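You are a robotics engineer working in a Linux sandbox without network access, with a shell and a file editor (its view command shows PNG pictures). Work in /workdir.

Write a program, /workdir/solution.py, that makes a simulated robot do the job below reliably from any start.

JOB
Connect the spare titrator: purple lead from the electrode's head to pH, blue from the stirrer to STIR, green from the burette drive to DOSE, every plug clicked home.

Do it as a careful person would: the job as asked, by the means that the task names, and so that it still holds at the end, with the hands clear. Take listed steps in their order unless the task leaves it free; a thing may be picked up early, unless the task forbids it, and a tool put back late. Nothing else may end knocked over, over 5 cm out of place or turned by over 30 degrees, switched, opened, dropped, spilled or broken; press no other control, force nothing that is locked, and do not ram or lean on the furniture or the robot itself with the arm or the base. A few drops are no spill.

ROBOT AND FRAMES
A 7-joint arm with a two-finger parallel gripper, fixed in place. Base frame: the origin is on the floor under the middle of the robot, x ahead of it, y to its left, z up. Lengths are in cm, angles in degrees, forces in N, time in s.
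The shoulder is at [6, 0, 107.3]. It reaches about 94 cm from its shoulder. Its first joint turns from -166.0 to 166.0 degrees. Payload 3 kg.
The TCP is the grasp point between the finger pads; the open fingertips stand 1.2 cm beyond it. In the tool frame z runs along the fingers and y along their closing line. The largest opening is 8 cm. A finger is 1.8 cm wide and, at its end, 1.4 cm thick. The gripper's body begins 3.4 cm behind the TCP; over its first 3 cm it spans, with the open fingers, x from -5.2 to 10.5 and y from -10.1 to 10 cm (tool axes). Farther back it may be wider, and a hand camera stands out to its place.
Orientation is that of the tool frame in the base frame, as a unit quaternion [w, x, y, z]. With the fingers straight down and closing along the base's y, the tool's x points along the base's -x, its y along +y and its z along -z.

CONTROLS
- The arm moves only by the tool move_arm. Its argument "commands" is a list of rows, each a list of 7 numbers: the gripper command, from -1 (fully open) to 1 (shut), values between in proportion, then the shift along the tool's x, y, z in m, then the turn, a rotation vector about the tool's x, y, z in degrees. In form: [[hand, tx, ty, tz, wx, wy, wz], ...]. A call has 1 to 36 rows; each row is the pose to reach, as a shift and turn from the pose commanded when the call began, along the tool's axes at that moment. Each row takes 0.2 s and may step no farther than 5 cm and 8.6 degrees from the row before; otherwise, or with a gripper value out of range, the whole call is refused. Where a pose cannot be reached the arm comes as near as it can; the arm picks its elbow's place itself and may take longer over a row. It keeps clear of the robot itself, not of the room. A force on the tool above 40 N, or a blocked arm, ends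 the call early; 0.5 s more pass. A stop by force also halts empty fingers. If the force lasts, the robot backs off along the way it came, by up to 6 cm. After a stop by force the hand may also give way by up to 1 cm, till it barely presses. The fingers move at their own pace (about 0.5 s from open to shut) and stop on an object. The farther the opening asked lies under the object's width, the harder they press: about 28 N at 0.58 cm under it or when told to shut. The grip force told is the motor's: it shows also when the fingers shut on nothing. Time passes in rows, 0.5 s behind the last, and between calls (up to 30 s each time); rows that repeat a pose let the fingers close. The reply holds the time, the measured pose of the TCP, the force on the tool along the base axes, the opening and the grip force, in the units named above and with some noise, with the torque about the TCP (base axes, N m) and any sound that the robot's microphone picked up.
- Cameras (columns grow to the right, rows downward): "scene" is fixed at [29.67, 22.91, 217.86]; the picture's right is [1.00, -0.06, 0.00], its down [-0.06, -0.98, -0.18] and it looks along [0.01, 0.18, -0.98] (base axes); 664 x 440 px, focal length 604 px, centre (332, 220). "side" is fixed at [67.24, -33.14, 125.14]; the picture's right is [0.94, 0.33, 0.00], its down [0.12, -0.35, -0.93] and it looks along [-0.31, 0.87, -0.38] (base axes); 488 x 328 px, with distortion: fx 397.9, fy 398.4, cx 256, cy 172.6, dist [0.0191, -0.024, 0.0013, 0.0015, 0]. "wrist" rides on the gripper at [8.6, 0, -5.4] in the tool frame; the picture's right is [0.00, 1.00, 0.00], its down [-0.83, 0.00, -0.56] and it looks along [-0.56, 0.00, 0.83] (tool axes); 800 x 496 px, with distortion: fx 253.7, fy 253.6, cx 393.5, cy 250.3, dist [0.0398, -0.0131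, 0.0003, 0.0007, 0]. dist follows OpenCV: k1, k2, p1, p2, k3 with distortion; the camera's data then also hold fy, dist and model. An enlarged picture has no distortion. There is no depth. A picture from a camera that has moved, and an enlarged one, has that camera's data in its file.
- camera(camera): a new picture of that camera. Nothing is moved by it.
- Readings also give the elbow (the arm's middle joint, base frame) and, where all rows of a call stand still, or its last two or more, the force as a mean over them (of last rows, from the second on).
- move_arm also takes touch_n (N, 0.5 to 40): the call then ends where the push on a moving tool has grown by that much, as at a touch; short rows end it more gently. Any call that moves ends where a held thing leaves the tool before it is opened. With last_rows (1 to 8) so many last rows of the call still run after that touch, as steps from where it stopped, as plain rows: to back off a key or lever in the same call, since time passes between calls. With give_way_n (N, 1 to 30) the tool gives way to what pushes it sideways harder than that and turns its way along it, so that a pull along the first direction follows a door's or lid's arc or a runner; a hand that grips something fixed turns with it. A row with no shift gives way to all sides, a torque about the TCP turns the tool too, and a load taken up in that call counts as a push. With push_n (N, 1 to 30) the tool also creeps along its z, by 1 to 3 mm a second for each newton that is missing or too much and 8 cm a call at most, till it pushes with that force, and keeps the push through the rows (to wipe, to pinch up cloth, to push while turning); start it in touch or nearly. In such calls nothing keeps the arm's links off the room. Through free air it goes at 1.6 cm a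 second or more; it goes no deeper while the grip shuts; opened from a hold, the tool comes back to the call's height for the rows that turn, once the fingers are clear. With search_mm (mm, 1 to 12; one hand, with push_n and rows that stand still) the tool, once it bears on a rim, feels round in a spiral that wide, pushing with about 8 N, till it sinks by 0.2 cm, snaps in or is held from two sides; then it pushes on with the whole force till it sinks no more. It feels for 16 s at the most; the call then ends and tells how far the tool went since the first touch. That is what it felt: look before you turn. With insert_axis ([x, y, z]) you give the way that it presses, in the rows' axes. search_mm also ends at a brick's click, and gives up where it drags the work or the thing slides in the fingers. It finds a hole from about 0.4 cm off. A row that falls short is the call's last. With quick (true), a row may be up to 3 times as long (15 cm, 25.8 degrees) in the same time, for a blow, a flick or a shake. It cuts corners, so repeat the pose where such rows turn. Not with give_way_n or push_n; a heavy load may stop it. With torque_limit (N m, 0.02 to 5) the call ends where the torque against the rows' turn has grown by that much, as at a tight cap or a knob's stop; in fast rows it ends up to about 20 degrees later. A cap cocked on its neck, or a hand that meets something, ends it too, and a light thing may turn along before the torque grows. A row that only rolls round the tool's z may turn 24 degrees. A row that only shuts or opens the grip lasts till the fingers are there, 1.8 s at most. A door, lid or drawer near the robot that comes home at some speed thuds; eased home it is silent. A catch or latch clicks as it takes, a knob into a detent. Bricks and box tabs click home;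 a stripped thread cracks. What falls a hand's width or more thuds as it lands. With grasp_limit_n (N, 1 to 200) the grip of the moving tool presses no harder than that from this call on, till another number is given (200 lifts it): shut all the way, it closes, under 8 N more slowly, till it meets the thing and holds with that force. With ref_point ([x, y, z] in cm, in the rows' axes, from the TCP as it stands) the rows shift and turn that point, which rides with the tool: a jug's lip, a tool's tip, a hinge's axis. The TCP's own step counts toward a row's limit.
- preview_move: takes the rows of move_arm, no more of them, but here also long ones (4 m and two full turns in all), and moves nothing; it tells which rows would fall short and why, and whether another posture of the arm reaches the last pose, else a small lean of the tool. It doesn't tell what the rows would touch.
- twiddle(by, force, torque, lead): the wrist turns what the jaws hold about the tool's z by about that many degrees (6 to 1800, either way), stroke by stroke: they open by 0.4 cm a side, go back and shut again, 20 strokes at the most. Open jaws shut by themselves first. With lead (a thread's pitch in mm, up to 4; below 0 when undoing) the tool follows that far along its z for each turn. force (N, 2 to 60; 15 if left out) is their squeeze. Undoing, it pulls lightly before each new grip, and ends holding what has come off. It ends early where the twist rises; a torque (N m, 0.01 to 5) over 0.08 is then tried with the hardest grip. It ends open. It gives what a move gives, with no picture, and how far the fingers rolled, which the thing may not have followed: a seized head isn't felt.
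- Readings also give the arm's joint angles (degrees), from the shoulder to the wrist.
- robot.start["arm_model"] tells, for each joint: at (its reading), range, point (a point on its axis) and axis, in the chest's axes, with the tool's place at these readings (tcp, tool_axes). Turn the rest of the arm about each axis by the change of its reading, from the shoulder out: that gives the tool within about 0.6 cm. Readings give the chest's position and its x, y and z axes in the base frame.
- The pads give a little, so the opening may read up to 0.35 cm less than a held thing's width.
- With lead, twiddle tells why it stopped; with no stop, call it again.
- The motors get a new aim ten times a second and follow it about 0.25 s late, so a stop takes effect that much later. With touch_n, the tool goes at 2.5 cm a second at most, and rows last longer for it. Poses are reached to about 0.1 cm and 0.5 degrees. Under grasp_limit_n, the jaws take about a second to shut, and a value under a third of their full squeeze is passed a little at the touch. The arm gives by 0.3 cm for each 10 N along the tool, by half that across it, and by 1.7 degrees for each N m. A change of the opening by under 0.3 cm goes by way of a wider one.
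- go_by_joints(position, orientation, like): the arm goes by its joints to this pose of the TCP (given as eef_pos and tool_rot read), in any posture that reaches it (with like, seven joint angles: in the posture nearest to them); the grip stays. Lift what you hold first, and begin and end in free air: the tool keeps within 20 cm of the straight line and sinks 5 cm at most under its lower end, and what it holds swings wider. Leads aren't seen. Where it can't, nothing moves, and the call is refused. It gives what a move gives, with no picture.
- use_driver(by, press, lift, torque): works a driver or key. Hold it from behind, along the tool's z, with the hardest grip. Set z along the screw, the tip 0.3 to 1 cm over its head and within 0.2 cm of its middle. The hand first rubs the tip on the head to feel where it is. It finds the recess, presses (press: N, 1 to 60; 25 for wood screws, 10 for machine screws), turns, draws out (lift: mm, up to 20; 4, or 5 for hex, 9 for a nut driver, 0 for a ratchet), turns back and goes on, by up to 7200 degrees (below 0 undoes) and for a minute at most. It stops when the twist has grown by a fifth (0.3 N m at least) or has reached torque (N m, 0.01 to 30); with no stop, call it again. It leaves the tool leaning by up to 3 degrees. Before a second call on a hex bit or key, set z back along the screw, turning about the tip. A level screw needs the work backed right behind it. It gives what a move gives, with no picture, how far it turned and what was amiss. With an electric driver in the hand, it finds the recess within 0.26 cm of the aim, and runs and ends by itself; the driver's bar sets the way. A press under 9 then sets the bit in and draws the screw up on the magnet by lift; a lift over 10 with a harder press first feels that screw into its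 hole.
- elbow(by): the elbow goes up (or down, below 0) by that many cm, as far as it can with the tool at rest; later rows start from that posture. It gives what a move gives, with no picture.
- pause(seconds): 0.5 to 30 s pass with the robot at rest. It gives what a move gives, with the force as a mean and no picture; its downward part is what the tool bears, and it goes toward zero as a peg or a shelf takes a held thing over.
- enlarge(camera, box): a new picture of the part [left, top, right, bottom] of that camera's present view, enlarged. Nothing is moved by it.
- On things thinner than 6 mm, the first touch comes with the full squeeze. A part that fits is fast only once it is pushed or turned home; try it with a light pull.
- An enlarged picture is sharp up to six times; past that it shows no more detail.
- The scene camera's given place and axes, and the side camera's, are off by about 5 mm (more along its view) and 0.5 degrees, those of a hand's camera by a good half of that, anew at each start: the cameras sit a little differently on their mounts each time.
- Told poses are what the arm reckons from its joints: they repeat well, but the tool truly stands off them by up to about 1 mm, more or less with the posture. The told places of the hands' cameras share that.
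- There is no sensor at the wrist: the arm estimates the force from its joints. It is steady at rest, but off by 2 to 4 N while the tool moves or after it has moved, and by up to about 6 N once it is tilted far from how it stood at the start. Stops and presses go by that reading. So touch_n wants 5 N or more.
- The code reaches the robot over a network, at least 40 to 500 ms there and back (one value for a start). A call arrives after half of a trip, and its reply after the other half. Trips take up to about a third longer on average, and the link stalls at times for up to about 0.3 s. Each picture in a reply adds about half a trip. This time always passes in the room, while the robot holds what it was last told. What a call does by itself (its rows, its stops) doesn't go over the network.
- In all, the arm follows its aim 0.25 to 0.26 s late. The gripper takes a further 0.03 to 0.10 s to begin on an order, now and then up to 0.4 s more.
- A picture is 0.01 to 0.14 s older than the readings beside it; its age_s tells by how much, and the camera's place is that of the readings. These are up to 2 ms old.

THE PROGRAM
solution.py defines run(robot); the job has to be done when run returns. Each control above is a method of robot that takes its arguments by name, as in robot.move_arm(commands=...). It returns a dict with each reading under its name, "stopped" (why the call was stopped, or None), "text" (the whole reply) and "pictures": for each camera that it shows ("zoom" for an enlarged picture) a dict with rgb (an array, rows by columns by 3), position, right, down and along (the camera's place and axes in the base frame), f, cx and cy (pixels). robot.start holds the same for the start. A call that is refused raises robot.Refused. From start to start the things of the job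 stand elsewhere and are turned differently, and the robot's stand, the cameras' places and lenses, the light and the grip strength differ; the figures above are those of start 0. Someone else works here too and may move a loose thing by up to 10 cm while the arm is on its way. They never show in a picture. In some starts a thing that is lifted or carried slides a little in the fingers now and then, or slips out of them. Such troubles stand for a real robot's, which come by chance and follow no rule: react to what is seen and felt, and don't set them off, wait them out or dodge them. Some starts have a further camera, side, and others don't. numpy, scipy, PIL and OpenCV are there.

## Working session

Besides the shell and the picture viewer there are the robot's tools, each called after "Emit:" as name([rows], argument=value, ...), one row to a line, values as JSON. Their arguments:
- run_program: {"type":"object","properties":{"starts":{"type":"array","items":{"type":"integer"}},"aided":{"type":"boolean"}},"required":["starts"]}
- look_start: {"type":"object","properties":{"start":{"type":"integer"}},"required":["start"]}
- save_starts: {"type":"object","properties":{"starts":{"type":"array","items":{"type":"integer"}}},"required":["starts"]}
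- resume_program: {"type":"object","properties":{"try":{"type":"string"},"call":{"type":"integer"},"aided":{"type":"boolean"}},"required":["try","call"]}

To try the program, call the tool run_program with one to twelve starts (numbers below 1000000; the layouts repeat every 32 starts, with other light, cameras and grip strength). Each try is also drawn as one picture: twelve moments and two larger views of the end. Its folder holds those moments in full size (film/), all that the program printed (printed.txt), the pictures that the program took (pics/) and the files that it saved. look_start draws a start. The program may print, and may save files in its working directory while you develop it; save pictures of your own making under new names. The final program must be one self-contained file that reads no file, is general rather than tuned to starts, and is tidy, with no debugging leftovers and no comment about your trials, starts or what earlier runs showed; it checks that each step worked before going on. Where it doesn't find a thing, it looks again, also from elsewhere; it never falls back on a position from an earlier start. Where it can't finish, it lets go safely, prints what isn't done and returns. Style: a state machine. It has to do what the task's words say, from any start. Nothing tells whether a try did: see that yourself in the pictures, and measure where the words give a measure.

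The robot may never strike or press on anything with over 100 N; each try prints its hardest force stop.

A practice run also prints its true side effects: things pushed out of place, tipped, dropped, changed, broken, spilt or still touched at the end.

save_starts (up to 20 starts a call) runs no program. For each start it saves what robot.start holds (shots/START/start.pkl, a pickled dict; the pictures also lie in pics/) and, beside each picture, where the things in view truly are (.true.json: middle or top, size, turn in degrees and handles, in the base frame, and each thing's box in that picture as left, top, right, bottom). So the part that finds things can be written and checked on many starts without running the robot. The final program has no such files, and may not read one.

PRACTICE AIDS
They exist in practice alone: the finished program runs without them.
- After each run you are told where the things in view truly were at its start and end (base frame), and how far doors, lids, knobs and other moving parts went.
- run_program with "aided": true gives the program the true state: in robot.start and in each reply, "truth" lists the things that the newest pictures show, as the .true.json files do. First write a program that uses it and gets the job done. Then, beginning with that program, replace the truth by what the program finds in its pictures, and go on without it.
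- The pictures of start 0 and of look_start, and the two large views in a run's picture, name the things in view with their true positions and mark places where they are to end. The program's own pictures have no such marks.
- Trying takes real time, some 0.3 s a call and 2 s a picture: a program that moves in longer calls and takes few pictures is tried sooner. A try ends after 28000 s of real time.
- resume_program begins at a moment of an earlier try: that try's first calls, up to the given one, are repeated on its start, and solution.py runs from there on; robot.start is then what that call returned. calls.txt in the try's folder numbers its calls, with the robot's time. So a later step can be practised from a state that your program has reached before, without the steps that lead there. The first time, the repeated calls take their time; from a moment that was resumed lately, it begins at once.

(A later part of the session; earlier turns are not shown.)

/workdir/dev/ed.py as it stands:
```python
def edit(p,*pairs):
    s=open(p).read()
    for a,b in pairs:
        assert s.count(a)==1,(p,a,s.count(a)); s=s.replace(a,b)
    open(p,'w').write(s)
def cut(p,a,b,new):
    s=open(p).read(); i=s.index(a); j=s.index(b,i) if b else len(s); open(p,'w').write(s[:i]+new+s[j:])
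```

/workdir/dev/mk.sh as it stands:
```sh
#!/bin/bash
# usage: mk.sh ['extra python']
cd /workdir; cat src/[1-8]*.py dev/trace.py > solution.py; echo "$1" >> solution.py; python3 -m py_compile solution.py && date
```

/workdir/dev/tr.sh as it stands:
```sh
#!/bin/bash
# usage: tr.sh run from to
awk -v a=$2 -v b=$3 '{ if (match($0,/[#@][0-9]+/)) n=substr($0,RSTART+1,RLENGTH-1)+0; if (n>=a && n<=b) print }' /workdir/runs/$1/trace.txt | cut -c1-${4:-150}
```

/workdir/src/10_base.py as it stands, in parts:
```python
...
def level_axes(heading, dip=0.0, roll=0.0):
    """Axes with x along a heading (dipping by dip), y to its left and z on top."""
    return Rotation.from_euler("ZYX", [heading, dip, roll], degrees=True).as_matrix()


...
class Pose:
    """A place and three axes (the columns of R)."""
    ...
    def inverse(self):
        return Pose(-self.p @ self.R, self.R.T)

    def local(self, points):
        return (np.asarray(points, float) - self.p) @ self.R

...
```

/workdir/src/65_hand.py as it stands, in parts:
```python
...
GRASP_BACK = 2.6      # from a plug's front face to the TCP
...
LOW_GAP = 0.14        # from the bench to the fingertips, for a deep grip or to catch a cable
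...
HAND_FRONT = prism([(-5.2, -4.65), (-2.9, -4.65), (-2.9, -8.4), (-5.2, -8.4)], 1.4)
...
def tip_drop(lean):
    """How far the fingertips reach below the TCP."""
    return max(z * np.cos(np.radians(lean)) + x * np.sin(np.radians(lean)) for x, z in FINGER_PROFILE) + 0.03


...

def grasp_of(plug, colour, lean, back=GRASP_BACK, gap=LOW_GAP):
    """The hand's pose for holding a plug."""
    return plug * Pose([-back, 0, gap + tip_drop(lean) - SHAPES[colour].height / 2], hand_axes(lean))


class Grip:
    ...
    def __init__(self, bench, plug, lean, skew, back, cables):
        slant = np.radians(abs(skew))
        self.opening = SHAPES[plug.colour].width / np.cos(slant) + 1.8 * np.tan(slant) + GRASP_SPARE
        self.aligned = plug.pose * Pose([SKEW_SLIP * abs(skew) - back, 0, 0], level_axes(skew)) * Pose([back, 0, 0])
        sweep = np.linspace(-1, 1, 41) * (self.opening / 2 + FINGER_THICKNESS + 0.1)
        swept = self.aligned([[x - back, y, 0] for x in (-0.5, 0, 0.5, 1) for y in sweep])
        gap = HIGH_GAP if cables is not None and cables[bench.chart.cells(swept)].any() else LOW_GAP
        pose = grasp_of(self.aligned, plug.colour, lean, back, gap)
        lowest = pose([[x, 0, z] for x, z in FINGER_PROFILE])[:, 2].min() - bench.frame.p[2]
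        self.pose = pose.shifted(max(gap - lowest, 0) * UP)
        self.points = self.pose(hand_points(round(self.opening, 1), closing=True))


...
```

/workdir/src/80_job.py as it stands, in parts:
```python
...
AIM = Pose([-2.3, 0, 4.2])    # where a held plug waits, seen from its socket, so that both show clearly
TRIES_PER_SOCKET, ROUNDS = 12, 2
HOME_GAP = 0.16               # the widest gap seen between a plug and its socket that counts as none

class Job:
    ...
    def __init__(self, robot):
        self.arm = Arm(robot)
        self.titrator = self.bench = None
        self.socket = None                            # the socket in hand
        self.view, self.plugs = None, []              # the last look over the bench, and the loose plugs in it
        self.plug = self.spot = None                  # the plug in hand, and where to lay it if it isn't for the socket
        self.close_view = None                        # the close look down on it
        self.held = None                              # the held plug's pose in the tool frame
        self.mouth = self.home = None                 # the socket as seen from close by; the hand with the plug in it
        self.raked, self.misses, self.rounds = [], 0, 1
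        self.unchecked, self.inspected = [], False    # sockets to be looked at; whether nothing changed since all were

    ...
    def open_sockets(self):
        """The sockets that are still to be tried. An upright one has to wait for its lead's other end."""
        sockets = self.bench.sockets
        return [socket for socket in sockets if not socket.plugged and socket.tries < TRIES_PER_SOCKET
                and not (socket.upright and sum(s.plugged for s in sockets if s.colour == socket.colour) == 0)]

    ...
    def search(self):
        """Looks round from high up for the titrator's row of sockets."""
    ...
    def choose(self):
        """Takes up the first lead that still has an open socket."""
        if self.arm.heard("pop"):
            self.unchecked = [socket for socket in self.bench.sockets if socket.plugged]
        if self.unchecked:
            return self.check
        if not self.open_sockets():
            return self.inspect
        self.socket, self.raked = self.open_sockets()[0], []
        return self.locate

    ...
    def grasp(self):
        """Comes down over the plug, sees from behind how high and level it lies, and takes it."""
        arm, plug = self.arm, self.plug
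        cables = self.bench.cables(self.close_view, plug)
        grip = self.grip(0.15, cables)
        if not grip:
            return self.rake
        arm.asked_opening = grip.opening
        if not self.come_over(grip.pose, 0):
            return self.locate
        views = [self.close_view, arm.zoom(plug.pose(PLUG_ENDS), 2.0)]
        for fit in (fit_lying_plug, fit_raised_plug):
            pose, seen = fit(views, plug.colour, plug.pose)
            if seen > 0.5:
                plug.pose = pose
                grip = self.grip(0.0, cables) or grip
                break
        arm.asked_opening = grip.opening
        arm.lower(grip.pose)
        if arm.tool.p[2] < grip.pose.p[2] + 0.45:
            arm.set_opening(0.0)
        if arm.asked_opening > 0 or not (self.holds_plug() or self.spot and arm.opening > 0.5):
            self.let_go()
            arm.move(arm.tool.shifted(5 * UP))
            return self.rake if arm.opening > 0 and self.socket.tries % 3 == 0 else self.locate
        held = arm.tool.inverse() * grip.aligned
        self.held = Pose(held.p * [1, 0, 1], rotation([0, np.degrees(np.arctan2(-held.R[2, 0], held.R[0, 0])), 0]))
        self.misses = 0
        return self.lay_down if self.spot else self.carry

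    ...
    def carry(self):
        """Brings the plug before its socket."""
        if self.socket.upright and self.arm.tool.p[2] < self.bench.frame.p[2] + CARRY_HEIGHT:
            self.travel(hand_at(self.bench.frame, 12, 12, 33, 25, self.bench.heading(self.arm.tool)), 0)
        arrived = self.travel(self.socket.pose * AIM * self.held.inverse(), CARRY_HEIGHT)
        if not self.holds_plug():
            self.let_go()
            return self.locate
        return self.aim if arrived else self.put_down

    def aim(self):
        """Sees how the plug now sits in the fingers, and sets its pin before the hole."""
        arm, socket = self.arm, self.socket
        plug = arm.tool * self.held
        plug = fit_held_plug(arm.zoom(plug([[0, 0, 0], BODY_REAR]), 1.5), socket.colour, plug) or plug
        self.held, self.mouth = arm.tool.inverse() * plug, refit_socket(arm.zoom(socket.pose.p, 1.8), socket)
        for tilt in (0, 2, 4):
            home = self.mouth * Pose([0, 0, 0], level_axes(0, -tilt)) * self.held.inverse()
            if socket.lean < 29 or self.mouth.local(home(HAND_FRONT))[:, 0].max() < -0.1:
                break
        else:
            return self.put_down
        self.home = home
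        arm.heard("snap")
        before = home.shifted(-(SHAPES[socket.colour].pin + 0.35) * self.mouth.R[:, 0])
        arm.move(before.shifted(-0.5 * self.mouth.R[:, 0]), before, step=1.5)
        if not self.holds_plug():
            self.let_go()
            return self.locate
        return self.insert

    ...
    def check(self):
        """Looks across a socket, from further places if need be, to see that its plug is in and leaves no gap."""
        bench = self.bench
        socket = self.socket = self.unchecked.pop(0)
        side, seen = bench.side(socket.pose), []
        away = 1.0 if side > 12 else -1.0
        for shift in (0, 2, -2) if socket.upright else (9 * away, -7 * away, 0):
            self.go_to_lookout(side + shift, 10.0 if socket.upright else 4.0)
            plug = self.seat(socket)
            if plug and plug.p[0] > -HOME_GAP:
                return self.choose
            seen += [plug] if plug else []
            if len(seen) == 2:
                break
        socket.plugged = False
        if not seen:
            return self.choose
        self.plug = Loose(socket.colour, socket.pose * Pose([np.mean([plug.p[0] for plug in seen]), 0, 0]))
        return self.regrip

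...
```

View /workdir/view/a.png

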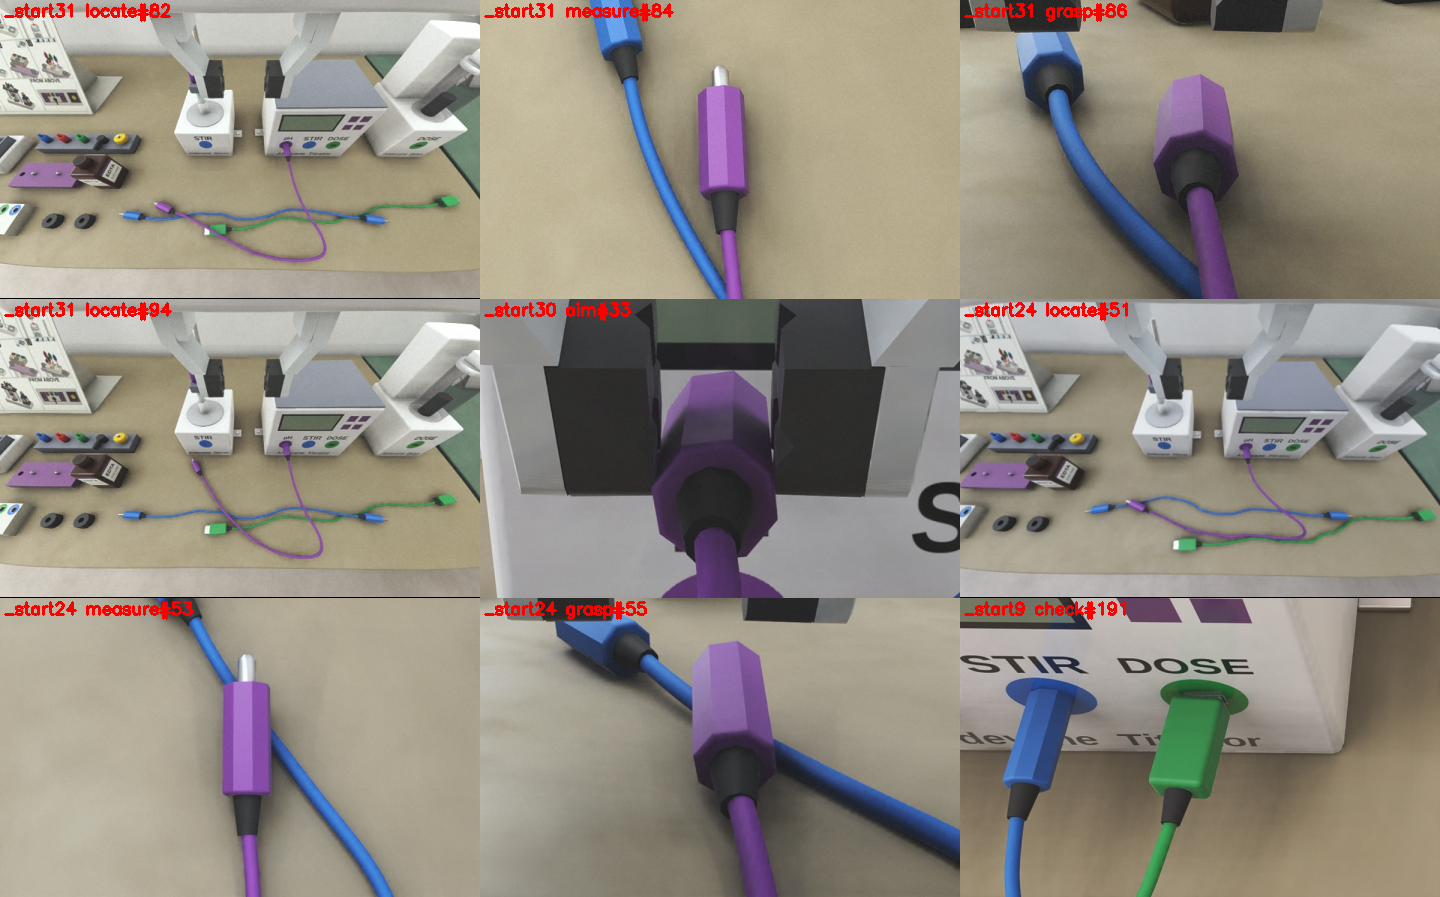

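```bash
cd /workdir && cat > dev/stats.py <<'E'
import re,glob,sys,numpy as np
rows=[]
for f in sorted(sum([glob.glob(f'runs/{p}*/trace.txt') for p in sys.argv[1:]],[])):
    L=open(f).read().split('\n'); cur=None; last=None
    for i,l in enumerate(L):
        if l.startswith('   #'): last=l
        if l.startswith('carry'):
            m=re.search(r' z([\d.]+) h',last); cur=dict(run=f.split('/')[1],call=l.split()[1],sock=l.split()[-1],z=float(m[1]),seat=[]); rows.append(cur)
        if cur is None: continue
        if 'fit_held' in l: cur['held']=eval('['+l.split('plug ')[1].replace('] [','],[')+']') if 'NONE' not in l else None
        if l.startswith('insert'): cur['ins']=[]
        if l.startswith('release') and 'ins' in cur and 'v' not in cur:
            m=re.search(r' v([-\d.]+) z([\d.]+)',last); cur['v']=float(m[1]); cur['zi']=float(m[2])
        if l.startswith('   #') and 'ins' in cur and 'v' not in cur: cur['ins'].append(re.search(r'F \[(.*?)\]',l)[1].split(', ')[2 if cur['sock']=='head' else 0]+('s' if 'snap' in l else '')+('T' if 'stopped' in l else ''))
        if 'fit_seated' in l and 'NONE' not in l and not cur['seat']: cur['seat']=eval('['+l.split(' ',7)[7].replace('] [','],[')+']')
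for s in ('pH','head','stirrer','STIR','drive','DOSE'):
    R=[r for r in rows if r['sock']==s and r.get('held')]
    H=np.array([[r['held'][0][0],r['held'][0][2],r['held'][1][1]] for r in R]); G=np.array([r['seat'][0][0] for r in R if r['seat']])
    print(s,len(R),'held x,z,pitch mean',H.mean(0).round(2),'sd',H.std(0).round(2),'gap %.2f sd %.2f'%(G.mean(),G.std()))
for r in rows:
    h=r.get('held')
    if not h or r['z']>1.8 or abs(h[0][0])>.3 or abs(h[1][1])>5 or (r['seat'] and r['seat'][0][0]<-0.07):
        print(r['run'],r['call'],r['sock'],'z',r['z'],h and (h[0][0],h[0][2],h[1][1]),'v',r.get('v'),' '.join(r.get('ins',[])),r['seat'] and (r['seat'][0][0],r['seat'][1][2]))
E
python3 dev/stats.py 024 026
```

```text
pH 21 held x,z,pitch mean [ 0.07 -0.01 -0.97] sd [0.12 0.06 1.95] gap 0.00 sd 0.01
head 18 held x,z,pitch mean [ 0.13  0.08 -1.7 ] sd [0.07 0.08 1.64] gap -0.07 sd 0.11
stirrer 19 held x,z,pitch mean [ 0.05 -0.02 -0.94] sd [0.15 0.06 1.86] gap 0.02 sd 0.09
STIR 18 held x,z,pitch mean [ 0.12  0.02 -1.27] sd [0.11 0.1  1.54] gap -0.03 sd 0.11
drive 18 held x,z,pitch mean [ 0.25  0.02 -1.72] sd [0.08 0.06 0.67] gap -0.05 sd 0.05
DOSE 14 held x,z,pitch mean [0.21 0.01 0.07] sd [0.15 0.07 1.8 ] gap -0.05 sd 0.05
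024_start10 @66 head z 1.91 (0.06, 0.05, 0.1) v -4.26 4 15s 4 (-0.06, 0.6)
024_start13 @84 head z 1.63 (0.14, 0.02, -1.0) v -4.51 2 12s 2 (-0.36, 0.4)
024_start13 @127 STIR z 1.99 (0.15, -0.03, -2.2) v 2.56 -6 -1sT (-0.03, -0.0)
024_start13 @146 drive z 1.61 (0.23, 0.06, -2.6) v 2.51 -4 -23s -6 (-0.1, 0.4)
024_start13 @166 DOSE z 1.84 None v None  []
024_start17 @110 head z 1.94 (0.27, 0.14, -2.3) v -4.22 4 15s 6 (-0.01, -0.2)
024_start17 @203 drive z 1.61 (0.14, 0.03, -1.7) v 2.64 -2 -19s -3 (-0.09, 0.7)
024_start17 @223 DOSE z 1.84 (0.08, 0.05, -1.7) v 2.55 -2 0sT (-0.08, 0.1)
024_start19 @129 STIR z 1.61 (0.36, 0.33, -6.0) v 2.8 -4 -2sT (-0.03, -0.0)
024_start19 @148 drive z 1.62 (0.31, -0.07, -1.3) v 2.57 -2 -17s -2 (0.02, -0.2)
024_start2 @134 drive z 1.59 (0.32, -0.03, -1.4) v 2.57 0 -17s -4 (0.02, 0.4)
024_start2 @154 DOSE z 1.5 (0.14, 0.03, 0.5) v 2.53 -1 -22s -4 (-0.09, -0.1)
024_start23 @103 head z 1.45 None v -4.57 0 15s 2 (-0.04, 0.7)
024_start26 @39 pH z 1.93 (0.09, -0.01, -0.6) v 2.66 -7 -27s -8 (-0.01, -0.2)
024_start26 @73 head z 1.9 None v -4.36 7 24s 7 (-0.1, -0.7)
024_start26 @133 drive z 1.6 (0.34, 0.02, -2.0) v 2.64 -3 -19s -5 (0.01, 0.1)
024_start26 @153 DOSE z 1.9 (0.26, 0.08, -1.0) v 2.65 -4 -20s -8 (-0.06, -0.3)
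024_start27 @129 STIR z 1.92 (0.23, -0.06, 0.1) v 2.62 -5 -5sT (0.0, -0.1)
024_start27 @148 drive z 1.54 (0.3, -0.06, -0.5) v 2.54 -1 -17s -4 (-0.09, -0.3)
024_start27 @168 DOSE z 1.48 (0.35, -0.03, -0.8) v 2.64 -2 -14s -1 (0.01, -0.8)
024_start31 @39 pH z 2.0 (0.09, -0.08, -0.4) v 2.45 -3 -17s -4 (-0.02, 0.4)
024_start31 @89 head z 2.0 (0.18, 0.15, -3.9) v -4.22 2 14s 3 (-0.05, 0.0)
024_start31 @130 STIR z 1.91 (0.06, 0.17, -4.1) v 2.4  (-0.48, -0.4)
024_start4 @39 pH z 2.03 (0.09, -0.06, -1.0) v 2.5 -5 -23s -6 (-0.01, 0.3)
024_start4 @148 drive z 1.64 (0.35, -0.01, -1.7) v 2.61 -2 -17s -2 (-0.06, -0.0)
024_start5 @61 pH z 2.07 (0.24, -0.17, 1.0) v 2.78 0 -17s -2 (0.01, 0.1)
024_start5 @137 STIR z 1.99 (0.1, -0.13, -0.1) v 2.54 -2 -19s -2 (-0.02, 0.4)
024_start5 @177 DOSE z 1.84 (0.19, 0.02, 3.1) v 2.72 -2 -17s 1 (0.0, -0.1)
024_start7 @153 drive z 1.53 (0.34, 0.02, -1.5) v 2.7 -2 -2sT (-0.07, 0.6)
024_start7 @172 DOSE z 1.83 (-0.05, 0.01, 1.5) v 2.57 -6 -5sT (0.01, -0.2)
026_start10 @66 head z 1.92 (0.15, 0.09, 0.4) v -4.22 3 17s 4 (-0.04, 0.7)
026_start10 @90 stirrer z 1.53 (-0.49, 0.02, 0.5) v 2.4 -6 -4sT (0.01, -1.0)
026_start10 @129 drive z 1.59 (0.17, 0.07, -0.9) v 2.72 -3 -4sT (-0.08, 0.1)
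026_start10 @148 DOSE z 1.82 (0.34, 0.01, 1.0) v 2.63 1 -12s -2 (-0.08, -0.2)
026_start13 @140 STIR z 1.97 (0.16, -0.09, -1.0) v 2.4 -6 -21s -2 (-0.0, 0.2)
026_start13 @179 DOSE z 1.88 None v 2.47 -4 -23s -5 (-0.07, -0.3)
026_start23 @94 head z 1.95 (0.01, 0.14, -4.3) v -4.24 4 16s 0 (-0.39, 0.1)
026_start23 @157 drive z 1.5 (0.27, 0.12, -2.4) v 2.49 -4 -21s -6 (-0.09, 0.9)
026_start23 @177 DOSE z 1.83 (0.49, 0.11, -0.7) v 3.01 -4 -4sT (-0.07, -0.2)
026_start24 @24 pH z 1.58 (-0.32, -0.02, 0.8) v 2.3 -3 0sT (-0.03, 0.3)
026_start24 @69 head z 2.03 (0.18, 0.03, -0.9) v -4.28 1 14s 1 (-0.01, 0.1)
026_start24 @151 DOSE z 2.0 (0.2, -0.05, 0.6) v 2.67 -2 -21s -5 (-0.07, -0.2)
026_start30 @31 pH z 1.66 (-0.0, 0.15, -8.9) v None  []
026_start30 @83 head z 1.87 (0.06, 0.17, -4.6) v -4.41 1 12s 2 (-0.06, 0.2)
026_start30 @146 drive z 1.53 (0.12, -0.03, -1.3) v 2.58 -1 -2sT (-0.08, 0.2)
026_start30 @165 DOSE z 1.81 (0.12, -0.07, -0.2) v 2.61 -2 -18s -3 (-0.08, -0.4)
026_start31 @39 pH z 1.96 (0.17, -0.01, -0.4) v 2.65 -3 -19s -4 (-0.0, 0.7)
026_start31 @89 head z 1.95 None v None  []
026_start31 @158 STIR z 1.93 (0.16, -0.02, -1.0) v 2.57 -3 -20s -3 (-0.02, 0.0)
026_start31 @178 drive z 1.51 (0.2, 0.19, -1.9) v 2.66 -1 -1sT (-0.1, 0.6)
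026_start31 @197 DOSE z 1.88 (0.05, -0.04, 1.1) v 2.58 -2 -21s -3 (0.02, -0.2)
026_start4 @43 pH z 1.91 (0.14, -0.06, -0.7) v 2.55 -3 -22s -4 (0.02, -0.1)
026_start4 @156 STIR z 1.98 (0.17, -0.01, -1.2) v 2.55 -4 -2sT (0.0, 0.3)
026_start4 @175 drive z 1.66 (0.36, 0.05, -3.4) v 2.61 -2 -19s -2 (-0.07, 0.3)
026_start4 @195 DOSE z 1.88 (0.09, -0.11, 2.1) v 2.61 -2 -19s -2 (-0.09, -0.3)
026_start9 @180 DOSE z 1.52 (0.46, 0.17, -4.6) v 2.76 1 -16 -1s (-0.17, -3.5)
```

```bash
cd /workdir && dev/tr.sh 024_start31 130 152 170; dev/tr.sh 024_start19 88 93 200; dev/tr.sh 026_start23 100 108 | grep -v '#'
```

```text
   #130 t177 move 2 u-6.68 v14.65 z1.91 h-68 F [0, 3, 0] w 1.29 [42, 39, -43, 138, -31, 3, 106]   
carry @130 STIR 
   #131 t181 move 16 u-0.07 v4.90 z10.46 h-0 F [1, 2, -1] w 1.26 [5, 28, -11, 131, -42, -11, 40]   
aim @131 STIR 
     fit_held_plug [0.06, -0.0, 0.17] [-0.0, -4.1, 0.6]
     refit_socket [0.0, -0.03, 0.03] [0.0, 0.0, 0.0]
   #134 t184 move 4 u0.08 v4.34 z6.00 h-1 F [1, 2, 0] w 1.26 [12, 36, -18, 128, -38, -16, 40]   
insert @134 STIR 
   #135 t185 move 5 u0.03 v3.28 z5.96 h-1 F [-6, 0, 0] w 1.26 [10, 36, -16, 126, -38, -15, 40]   
   #136 t188 move 13 u0.01 v2.40 z5.82 h-0 F [-20, 3, 1] w 1.29 [6, 37, -12, 124, -40, -12, 40]   
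   #137 t189 move 1 u0.02 v2.40 z5.82 h-0 F [-7, 3, 1] w 1.29 [7, 37, -13, 124, -39, -13, 40]   
release @137 STIR 
   #138 t191 move 2 u0.01 v2.39 z5.84 h-0 F [0, 3, 0] w 2.77 [6, 37, -12, 124, -39, -13, 40]   
   #139 t192 move 2 u0.01 v2.83 z11.33 h-1 F [1, 2, 0] w 2.77 [1, 28, -6, 128, -41, -7, 38]   
choose @139 STIR 
check @139 STIR 
   #140 t194 move 7 u-9.02 v3.94 z26.96 h0 F [0, 1, 1] w 2.77 [-35, 16, 29, 110, -8, 57, -2]   
     refit_socket [-0.01, -0.02, -0.07] [0.0, 0.0, 0.0]
     fit_seated_plug blue [-0.48, -0.01, 0.0] [6.1, -0.5, -0.4]
   #142 t195 move 4 u7.01 v4.00 z26.95 h-0 F [0, 0, 2] w 2.77 [-25, 17, 35, 110, -12, 58, 16]   
     refit_socket [0.0, -0.01, -0.03] [0.0, 0.0, 0.0]
     fit_seated_plug blue [-0.48, 0.03, 0.0] [-10.1, -0.5, -0.5]
regrip @143 STIR 
   #144 t198 move 7 u-0.02 v3.60 z11.34 h0 F [0, 1, 0] w 2.77 [6, 28, -13, 129, -46, -12, 43]   
   #145 t201 move 10 u-0.00 v3.20 z5.84 h-0 F [0, 3, 0] w 2.77 [13, 38, -20, 126, -40, -18, 42]   
   #146 t202 move 2 u-0.03 v3.20 z5.85 h-0 F [1, 2, 0] w 1.29 [13, 38, -20, 126, -40, -18, 42]   
insert @146 STIR 
   #147 t205 move 11 u-0.00 v2.72 z5.86 h-0 F [0, 1, 0] w 1.29 [11, 38, -18, 125, -40, -16, 42] snap stopped in row 11: the force on the tool changed by as much  
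release @147 STIR 
   #148 t206 move 2 u0.04 v2.63 z5.83 h-0 F [1, 2, 0] w 2.8 [12, 38, -19, 125, -40, -18, 42]   
   #149 t207 move 2 u0.07 v3.14 z11.37 h-0 F [1, 2, -1] w 2.8 [6, 28, -12, 128, -44, -11, 42]   
choose @149 STIR 
check @149 STIR 
   #150 t209 move 7 u-8.97 v4.00 z27.00 h0 F [0, 1, 1] w 2.8 [-38, 16, 32, 109, -10, 58, -1]   
     refit_socket [-0.01, 0.02, -0.05] [0.0, 0.0, 0.0]
     fit_seated_plug blue [-0.02, -0.01, -0.0] [4.5, -0.8, 0.1]
choose @151 STIR 
locate @151 the burette drive 
   #152 t210 move 2 u-9.06 v10.01 z26.87 h0 F [1, 1, 1] w 2.8 [-41, 5, 33, 123, -3, 52, -6]   
   #88 t115 move 1 u22.52 v-4.58 z21.54 h180 F [-1, 0, 5] w 1.24 [132, 69, -72, 108, -20, -12, -91]   
release @88 the electrode's head 
   #89 t117 move 2 u22.53 v-4.57 z21.53 h179 F [0, 0, 2] w 2.83 [132, 69, -72, 108, -20, -12, -91]   
   #90 t119 move 2 u22.54 v-0.44 z21.77 h180 F [1, -1, 2] w 2.83 [140, 69, -75, 116, -20, -14, -90]  stopped in row 2: the arm was blocked (arm near the robot's  
choose @90 the electrode's head 
check @90 the electrode's head 
   #91 t124 move 22 u22.36 v8.59 z26.63 h22 F [1, 1, 0] w 2.83 [131, 47, -68, 89, 38, 81, -8]   
   #92 t125 move 3 u22.54 v10.04 z27.00 h0 F [-1, -1, 0] w 2.83 [141, 44, -74, 101, 45, 71, 9]   
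     refit_socket [0.04, 0.0, 0.01] [0.0, 0.0, 0.0]
     fit_seated_plug purple [-0.03, -0.01, 0.02] [1.3, 1.1, -0.4]
choose @93 the electrode's head 
locate @93 the stirrer 
release @102 the electrode's head 
choose @104 the electrode's head 
check @104 the electrode's head 
     refit_socket [-0.04, 0.0, -0.03] [0.0, 0.0, 0.0]
     fit_seated_plug purple [-0.39, -0.0, 0.01] [17.6, 0.6, 0.1]
     refit_socket [-0.03, -0.08, 0.01] [0.0, 0.0, 0.0]
     fit_seated_plug purple [-0.03, -0.01, -0.01] [-9.6, 0.0, 0.0]
```

```bash
cd /workdir && python3 - <<'E'
exec(open('dev/ed.py').read())
edit('src/65_hand.py',
('def grasp_of(plug, colour, lean, back=GRASP_BACK, gap=LOW_GAP):','def grasp_of(plug, colour, lean, back=GRASP_BACK):'),
('[-back, 0, gap + tip_drop(lean)','[-back, 0, LOW_GAP + tip_drop(lean)'),
('grasp_of(self.aligned, plug.colour, lean, back, gap)','grasp_of(self.aligned, plug.colour, lean, back)'))
edit('src/80_job.py',
('HOME_GAP = 0.16 ','HOME_GAP = 0.13 '),
('''        for tilt in (0, 2, 4):
            home = self.mouth * Pose([0, 0, 0], level_axes(0, -tilt)) * self.held.inverse()
            if socket.lean < 29 or self.mouth.local(home(HAND_FRONT))[:, 0].max() < -0.1:
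''','''        for tilt, room in ((0, 0.4), (2, 0.4), (4, 0.15)):
            home = self.mouth * Pose([0, 0, 0], level_axes(0, -tilt)) * self.held.inverse()
            if socket.lean < 29 or self.mouth.local(home(HAND_FRONT))[:, 0].max() < -room:
'''),
('''            if len(seen) == 2:
                break
''',''),
('np.mean([plug.p[0] for plug in seen])','np.median([plug.p[0] for plug in seen])'),
('''            return self.rake if arm.opening > 0 and self.socket.tries % 3 == 0 else self.locate
''','''            self.fumbles += 1
            return self.locate if self.fumbles % 2 else self.rake
'''),
('self.raked, self.misses, self.rounds = [], 0, 1','self.raked, self.fumbles, self.misses, self.rounds = [], 0, 0, 1'),
('self.socket, self.raked = self.open_sockets()[0], []','self.socket, self.raked, self.fumbles = self.open_sockets()[0], [], 0'),
('TRIES_PER_SOCKET, ROUNDS = 12, 2','TRIES_PER_SOCKET, ROUNDS = 14, 2'),
('''        """Brings the plug before its socket."""''','''        """Brings the plug before its socket. On the way up to the electrode, a lead that lies across has to slide off."""'''))
E
dev/mk.sh
```

```text
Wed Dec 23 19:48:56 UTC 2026
```

Emit:
run_program(starts=[32,33,35,38,40,43,44,46])

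```text
start 32: the program ran to its end; ended at 413 s after 295 calls; force stops 2, the hardest at 40 N; side effects: leads bluea on the floor; leads blueb on the floor; picture: runs/027_start32/film.png
truly, at the start (base frame, cm): green lead middle [39.6, 42.4, 74.3]; green plug middle [22.2, 56.5, 74.6], turned 50.0 degrees; green plug middle [56.8, 27.9, 74.6], turned -130.0 degrees; blue lead middle [33.4, 53.9, 74.3]; blue plug middle [18.0, 70.3, 74.7], turned 47.0 degrees; blue plug middle [48.7, 37.3, 74.7], turned -137.0 degrees; purple lead middle [35.6, 51.5, 74.4]; purple plug middle [15.6, 65.4, 74.7], turned 46.0 degrees; purple plug middle [55.8, 37.7, 74.7], turned -125.0 degrees
truly, at the end (base frame, cm): green lead middle [46.2, 35.1, 76.5]; green plug middle [47.9, 49.3, 79.0], turned -45.0 degrees; green plug middle [60.3, 36.9, 79.0], turned -45.0 degrees; blue lead middle [50.3, 24.5, 0.4]; blue plug middle [44.0, 4.3, 0.7], turned 24.0 degrees; blue plug middle [52.0, 44.2, 0.7], turned -151.0 degrees; purple lead middle [33.8, 64.4, 86.8]; purple plug middle [33.4, 73.7, 94.5], turned -167.0 degrees; purple plug middle [40.8, 56.4, 78.9], turned -44.0 degrees; green case middle [67.4, 13.6, 74.8], turned -51.0 degrees; tin middle [73.4, 19.7, 74.8], turned -30.0 degrees
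truly, parts that move: mailer left inner wall turns from 90 (shut) to 0 (open) degrees: 0 at the start, 0 to 0 on the way, 0 at the end; mailer left wall top turns from 90 (shut) to 0 (open) degrees: 0 at the start, 0 to 0 on the way, 0 at the end; mailer left outer wall turns from 90 (shut) to 0 (open) degrees: 0 at the start, 0 to 0 on the way, 0 at the end; mailer left back ear turns from 90 (shut) to 0 (open) degrees: 0 at the start, 0 to 0 on the way, 0 at the end
Not done: the blue lead isn't home in the stirrer.
Not done: the blue lead isn't home in STIR.
 | pH@15 mvb@24 rakp@32 mvp@46 OK | head@72 OK | rrer@96 loc mea gra(#103 limit at 40 N;#104 limit at 40 N) mvb@115 loc mea gra(#135 touch) rakb@137(#140 touch) loc mea gra(#150 touch) loc mea loc mea gra(#164 touch) rakb@166 loc loc | STIR@176 loc loc loc | rive@196 loc mea gra(#204 touch;thud, thud) OK | DOSE@226 OK ins che che che che ins | rrer@254 loc loc loc | STIR@274 loc loc loc ins fin cpu 39 MB 426 plugged [1, 1, 0, 0, 1, 1]

start 33: the program ran to its end; ended at 245 s after 185 calls; force stops 0; side effects: none; picture: runs/027_start33/film.png
truly, at the start (base frame, cm): green lead middle [29.4, 43.1, 74.3]; green plug middle [12.5, 57.9, 74.6], turned 48.0 degrees; green plug middle [46.0, 28.0, 74.6], turned -132.0 degrees; blue lead middle [27.7, 56.7, 74.3]; blue plug middle [12.2, 73.2, 74.7], turned 41.0 degrees; blue plug middle [41.2, 38.8, 74.7], turned -154.0 degrees; purple lead middle [33.4, 41.7, 74.5]; purple plug middle [18.2, 59.5, 74.7], turned 17.0 degrees; purple plug middle [53.0, 27.9, 74.7], turned -129.0 degrees
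truly, at the end (base frame, cm): green lead middle [37.7, 38.1, 76.3]; green plug middle [40.8, 49.3, 78.9], turned -45.0 degrees; green plug middle [53.2, 36.9, 79.0], turned -45.0 degrees; blue lead middle [24.5, 52.2, 76.4]; blue plug middle [21.6, 68.9, 79.0], turned -45.0 degrees; blue plug middle [37.4, 53.0, 79.0], turned -44.0 degrees; purple lead middle [26.1, 66.2, 85.5]; purple plug middle [26.4, 73.8, 94.5], turned 34.0 degrees; purple plug middle [33.8, 56.4, 78.9], turned -45.0 degrees; green case middle [60.3, 13.7, 74.8], turned -51.0 degrees; tin middle [66.3, 19.7, 74.8], turned -30.0 degrees
truly, parts that move: mailer left inner wall turns from 90 (shut) to 0 (open) degrees: 0 at the start, 0 to 0 on the way, 0 at the end; mailer left wall top turns from 90 (shut) to 0 (open) degrees: 0 at the start, 0 to 0 on the way, 0 at the end; mailer left outer wall turns from 90 (shut) to 0 (open) degrees: 0 at the start, 0 to 0 on the way, 0 at the end; mailer left back ear turns from 90 (shut) to 0 (open) degrees: 0 at the start, 0 to 0 on the way, 0 at the end; mailer left front ear turns from 90 (shut) to 0 (open) degrees: -0 at the start, -0 to -0 on the way, -0 at the end
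 | pH@15 mvp@24 OK | head@50 OK | rrer@72 rakb@74 mvb@88 OK | STIR@114 OK | rive@133 OK | DOSE@153 OK END cpu 19 MB 426 plugged [1, 1, 1, 1, 1, 1]

start 35: the program ran to its end; ended at 319 s after 209 calls; force stops 0; side effects: none; picture: runs/027_start35/film.png
truly, at the start (base frame, cm): green lead middle [39.7, 43.3, 74.3]; green plug middle [23.0, 58.3, 74.6], turned 48.0 degrees; green plug middle [56.2, 28.1, 74.6], turned -132.0 degrees; blue lead middle [43.6, 52.5, 74.6]; blue plug middle [25.7, 66.5, 74.7], turned -126.0 degrees; blue plug middle [62.6, 40.1, 74.7], turned 58.0 degrees; purple lead middle [50.7, 45.4, 74.5]; purple plug middle [35.0, 64.2, 74.7], turned -136.0 degrees; purple plug middle [67.9, 28.6, 74.7], turned 55.0 degrees
truly, at the end (base frame, cm): green lead middle [53.3, 35.0, 76.4]; green plug middle [55.0, 49.3, 78.9], turned -45.0 degrees; green plug middle [67.4, 36.9, 79.0], turned -45.0 degrees; blue lead middle [36.1, 54.5, 76.6]; blue plug middle [35.7, 68.9, 79.0], turned 135.0 degrees; blue plug middle [51.6, 53.0, 79.0], turned 136.0 degrees; purple lead middle [40.0, 65.9, 85.3]; purple plug middle [40.5, 73.8, 94.5], turned 38.0 degrees; purple plug middle [47.9, 56.4, 79.0], turned -45.0 degrees; green case middle [74.5, 13.6, 74.8], turned -51.0 degrees; tin middle [80.5, 19.7, 74.8], turned -30.0 degrees
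truly, parts that move: mailer left inner wall turns from 90 (shut) to 0 (open) degrees: 0 at the start, 0 to 0 on the way, 0 at the end; mailer left wall top turns from 90 (shut) to 0 (open) degrees: 0 at the start, 0 to 0 on the way, 0 at the end; mailer left outer wall turns from 90 (shut) to 0 (open) degrees: 0 at the start, 0 to 0 on the way, 0 at the end; mailer left back ear turns from 90 (shut) to 0 (open) degrees: 0 at the start, 0 to 0 on the way, 0 at the end
 | pH@15 rakp@17 OK | head@41 mvp@50 OK | rrer@78 loc loc loc | STIR@98 rakb@100 OK | rive@124 OK | DOSE@144 OK ins che che che che che ins | rrer@175 OK END cpu 26 MB 426 plugged [1, 1, 1, 1, 1, 1]

start 38: the program ran to its end; ended at 220 s after 156 calls; force stops 0; side effects: none; picture: runs/027_start38/film.png
truly, at the start (base frame, cm): green lead middle [41.4, 43.3, 74.3]; green plug middle [25.2, 58.9, 74.6], turned 46.0 degrees; green plug middle [57.3, 27.5, 74.6], turned -134.0 degrees; blue lead middle [36.3, 54.9, 74.3]; blue plug middle [18.8, 69.4, 74.7], turned 50.0 degrees; blue plug middle [53.5, 40.1, 74.7], turned -130.0 degrees; purple lead middle [49.3, 46.8, 74.3]; purple plug middle [31.4, 63.5, 74.7], turned 46.0 degrees; purple plug middle [66.9, 29.8, 74.7], turned -134.0 degrees
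truly, at the end (base frame, cm): green lead middle [51.8, 38.1, 76.3]; green plug middle [55.0, 49.3, 79.0], turned -45.0 degrees; green plug middle [67.4, 36.9, 79.0], turned -45.0 degrees; blue lead middle [38.7, 52.1, 76.5]; blue plug middle [35.7, 68.9, 79.0], turned -45.0 degrees; blue plug middle [51.6, 53.0, 79.0], turned -44.0 degrees; purple lead middle [40.7, 66.1, 85.7]; purple plug middle [40.5, 73.8, 94.5], turned -43.0 degrees; purple plug middle [47.9, 56.4, 79.0], turned -45.0 degrees; green case middle [74.5, 13.7, 74.8], turned -51.0 degrees; tin middle [80.5, 19.7, 74.8], turned -30.0 degrees
truly, parts that move: mailer left inner wall turns from 90 (shut) to 0 (open) degrees: 0 at the start, 0 to 0 on the way, 0 at the end; mailer left wall top turns from 90 (shut) to 0 (open) degrees: 0 at the start, 0 to 0 on the way, 0 at the end; mailer left outer wall turns from 90 (shut) to 0 (open) degrees: 0 at the start, 0 to 0 on the way, 0 at the end; mailer left back ear turns from 90 (shut) to 0 (open) degrees: 0 at the start, 0 to 0 on the way, 0 at the end
 | pH@15 rakp@17 OK | head@42 OK | rrer@64 OK | STIR@84 OK | rive@104 OK | DOSE@123 OK END cpu 16 MB 426 plugged [1, 1, 1, 1, 1, 1]

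start 40: the program ran to its end; ended at 361 s after 215 calls; force stops 0; side effects: none; picture: runs/027_start40/film.png
truly, at the start (base frame, cm): green lead middle [32.1, 23.1, 74.3]; green plug middle [17.3, 39.9, 74.6], turned 41.0 degrees; green plug middle [46.6, 5.9, 74.6], turned -139.0 degrees; blue lead middle [32.7, 42.2, 74.3]; blue plug middle [17.8, 59.3, 74.7], turned 41.0 degrees; blue plug middle [47.4, 24.9, 74.7], turned -139.0 degrees; purple lead middle [34.5, 29.3, 74.3]; purple plug middle [18.1, 47.4, 74.7], turned 41.0 degrees; purple plug middle [50.5, 10.8, 74.7], turned -139.0 degrees
truly, at the end (base frame, cm): green lead middle [41.2, 20.5, 76.3]; green plug middle [44.4, 31.6, 79.0], turned -45.0 degrees; green plug middle [56.8, 19.3, 79.0], turned -45.0 degrees; blue lead middle [28.0, 34.5, 76.4]; blue plug middle [25.1, 51.3, 79.0], turned -45.0 degrees; blue plug middle [41.0, 35.4, 79.0], turned -45.0 degrees; purple lead middle [28.8, 45.6, 84.9]; purple plug middle [29.9, 56.0, 94.6], turned -85.0 degrees; purple plug middle [37.3, 38.7, 79.0], turned -45.0 degrees; green case middle [63.9, -4.0, 74.8], turned -51.0 degrees; tin middle [69.9, 2.0, 74.8], turned -30.0 degrees
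truly, parts that move: mailer left inner wall turns from 90 (shut) to 0 (open) degrees: 0 at the start, 0 to 0 on the way, 0 at the end; mailer left outer wall turns from 90 (shut) to 0 (open) degrees: 0 at the start, 0 to 0 on the way, 0 at the end; mailer left front ear turns from 90 (shut) to 0 (open) degrees: -0 at the start, -0 to -0 on the way, -0 at the end; mailer left back ear turns from 90 (shut) to 0 (open) degrees: 0 at the start, 0 to 0 on the way, 0 at the end; mailer left wall top turns from 90 (shut) to 0 (open) degrees: 0 at the start, 0 to 0 on the way, 0 at the end
 | pH@15 OK | head@35 mvp@44 OK | rrer@72 rakb@74 rakb@81 OK | STIR@106 mvb@115 OK | rive@141 OK | DOSE@161 OK ins che che che che regp@193 ins rel che END cpu 23 MB 426 plugged [1, 1, 1, 1, 1, 1]

start 43: the program ran to its end; ended at 344 s after 251 calls; force stops 0; side effects: none; picture: runs/027_start43/film.png
truly, at the start (base frame, cm): green lead middle [44.3, 1.4, 74.3]; green plug middle [42.8, 23.8, 74.6], turned 3.0 degrees; green plug middle [45.3, -21.1, 74.6], turned -177.0 degrees; blue lead middle [55.0, 12.0, 74.3]; blue plug middle [61.0, 33.8, 74.7], turned -16.0 degrees; blue plug middle [48.5, -9.8, 74.7], turned 164.0 degrees; purple lead middle [55.8, -2.6, 74.3]; purple plug middle [57.3, 21.9, 74.7], turned -3.0 degrees; purple plug middle [53.9, -27.0, 74.7], turned 176.0 degrees
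truly, at the end (base frame, cm): green lead middle [47.9, -10.8, 76.4]; green plug middle [58.7, -4.0, 79.0], turned -90.0 degrees; green plug middle [58.7, -21.5, 79.0], turned -90.0 degrees; blue lead middle [50.7, 7.8, 77.5]; blue plug middle [59.0, 23.4, 79.0], turned -89.0 degrees; blue plug middle [59.0, 1.0, 79.0], turned -92.0 degrees; purple lead middle [58.6, 17.5, 83.9]; purple plug middle [65.7, 23.5, 94.6], turned 17.0 degrees; purple plug middle [58.6, 6.1, 79.0], turned -93.0 degrees; green case middle [47.3, -43.0, 74.8], turned -96.0 degrees; tin middle [55.8, -43.0, 74.8], turned -75.0 degrees
truly, parts that move: mailer left inner wall turns from 90 (shut) to 0 (open) degrees: 0 at the start, 0 to 0 on the way, 0 at the end; mailer left outer wall turns from 90 (shut) to 0 (open) degrees: 0 at the start, 0 to 0 on the way, 0 at the end; mailer left wall top turns from 90 (shut) to 0 (open) degrees: 0 at the start, 0 to 0 on the way, 0 at the end; mailer left back ear turns from 90 (shut) to 0 (open) degrees: 0 at the start, 0 to 0 on the way, 0 at the end
 | pH@15 rakp@17 OK | head@42 mvp@51 OK | rrer@81 rakb@83 rakb@90 OK | STIR@114 OK | rive@133 OK | DOSE@153 loc mea gra car aim putg@165 layg@165 loc(#171 short;JOINTS) mea gra(#181 short) OK ins che che che che che regp@221 ins rel che END cpu 26 MB 426 plugged [1, 1, 1, 1, 1, 1]

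start 44: the program ran to its end; ended at 273 s after 184 calls; force stops 1, the hardest at 40 N; side effects: none; picture: runs/027_start44/film.png
truly, at the start (base frame, cm): green lead middle [43.5, 34.3, 74.3]; green plug middle [28.1, 50.7, 74.6], turned 43.0 degrees; green plug middle [58.5, 17.7, 74.6], turned -137.0 degrees; blue lead middle [39.6, 54.6, 74.3]; blue plug middle [20.7, 67.0, 74.7], turned 56.0 degrees; blue plug middle [58.4, 41.8, 74.7], turned -124.0 degrees; purple lead middle [45.8, 40.5, 74.3]; purple plug middle [29.9, 59.1, 74.7], turned 40.0 degrees; purple plug middle [61.3, 21.6, 74.7], turned -140.0 degrees
truly, at the end (base frame, cm): green lead middle [48.3, 34.5, 76.4]; green plug middle [51.4, 45.8, 79.0], turned -45.0 degrees; green plug middle [63.8, 33.4, 79.0], turned -45.0 degrees; blue lead middle [35.2, 48.6, 76.5]; blue plug middle [32.2, 65.4, 79.0], turned -45.0 degrees; blue plug middle [48.1, 49.5, 79.0], turned -44.0 degrees; purple lead middle [37.2, 62.5, 85.8]; purple plug middle [37.0, 70.2, 94.5], turned -51.0 degrees; purple plug middle [44.4, 52.9, 79.0], turned -45.0 degrees; green case middle [70.9, 10.1, 74.8], turned -51.0 degrees; tin middle [76.9, 16.1, 74.8], turned -30.0 degrees
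truly, parts that move: mailer left inner wall turns from 90 (shut) to 0 (open) degrees: 0 at the start, 0 to 0 on the way, 0 at the end; mailer left wall top turns from 90 (shut) to 0 (open) degrees: 0 at the start, 0 to 0 on the way, 0 at the end; mailer left outer wall turns from 90 (shut) to 0 (open) degrees: 0 at the start, 0 to 0 on the way, 0 at the end; mailer left back ear turns from 90 (shut) to 0 (open) degrees: 0 at the start, 0 to 0 on the way, 0 at the end; mailer left front ear turns from 90 (shut) to 0 (open) degrees: -0 at the start, -0 to -0 on the way, -0 at the end
 | pH@15 OK | head@34 mvp@43 loc mea gra(#57 limit at 40 N) car aim INS rel che | rrer@71 mvb@80 OK | STIR@105 rakb@107 loc mea gra car aim ins(#126 touch;#127 touch;snap) rel che | rive@131 OK | DOSE@151 OK END cpu 18 MB 425 plugged [1, 1, 1, 1, 1, 1]

start 46: the program ran to its end; ended at 277 s after 191 calls; force stops 0; side effects: none; picture: runs/027_start46/film.png
truly, at the start (base frame, cm): green lead middle [44.5, 5.8, 74.3]; green plug middle [42.3, 27.8, 74.6], turned 16.0 degrees; green plug middle [42.7, -16.5, 74.6], turned 174.0 degrees; blue lead middle [48.6, 22.0, 74.4]; blue plug middle [48.9, 44.4, 74.7], turned 9.0 degrees; blue plug middle [46.5, -0.5, 74.7], turned -178.0 degrees; purple lead middle [51.7, 13.8, 74.3]; purple plug middle [46.1, 37.6, 74.7], turned 15.0 degrees; purple plug middle [56.3, -10.2, 74.7], turned -168.0 degrees; head thumb nut middle [45.8, 54.5, 74.8], turned -90.0 degrees; square titrant bottle middle [54.3, 53.5, 78.4], turned -90.0 degrees; head thumb nut middle [45.8, 60.5, 74.8], turned -90.0 degrees; vent filter middle [63.1, 54.2, 76.8], turned -90.0 degrees; valve block middle [45.8, 70.0, 75.1], turned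 -90.0 degrees; valve lever middle [62.1, 58.6, 76.3], turned -90.0 degrees; head plate middle [54.6, 66.5, 75.8], turned -90.0 degrees
truly, at the end (base frame, cm): green lead middle [47.4, -2.9, 76.5]; green plug middle [58.7, 6.0, 79.0], turned -90.0 degrees; green plug middle [58.7, -11.5, 79.0], turned -90.0 degrees; blue lead middle [50.3, 21.1, 77.9]; blue plug middle [59.0, 33.5, 79.0], turned 89.0 degrees; blue plug middle [59.0, 11.0, 79.0], turned 92.0 degrees; purple lead middle [58.1, 26.7, 85.9]; purple plug middle [65.8, 33.5, 94.5], turned -123.0 degrees; purple plug middle [58.8, 16.0, 79.0], turned -90.0 degrees; green case middle [47.3, -33.0, 74.8], turned -96.0 degrees; tin middle [55.8, -33.0, 74.8], turned -75.0 degrees
truly, parts that move: mailer left inner wall turns from 90 (shut) to 0 (open) degrees: 0 at the start, 0 to 0 on the way, 0 at the end; mailer left wall top turns from 90 (shut) to 0 (open) degrees: 0 at the start, 0 to 0 on the way, 0 at the end; mailer left outer wall turns from 90 (shut) to 0 (open) degrees: 0 at the start, 0 to 0 on the way, 0 at the end; mailer left front ear turns from 90 (shut) to 0 (open) degrees: -0 at the start, -0 to -0 on the way, -0 at the end; mailer left back ear turns from 90 (shut) to 0 (open) degrees: 0 at the start, 0 to 0 on the way, 0 at the end
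 | pH@15 mvp@24 OK | head@50 OK(#70 short;JOINTS) | rrer@74 mvb@83 OK | STIR@108 OK | rive@127 OK | DOSE@146 loc mea gra car(#156 the held thing left the tool; the commanded pose is now the me;thud) OK END cpu 18 MB 426 plugged [1, 1, 1, 1, 1, 1]
```

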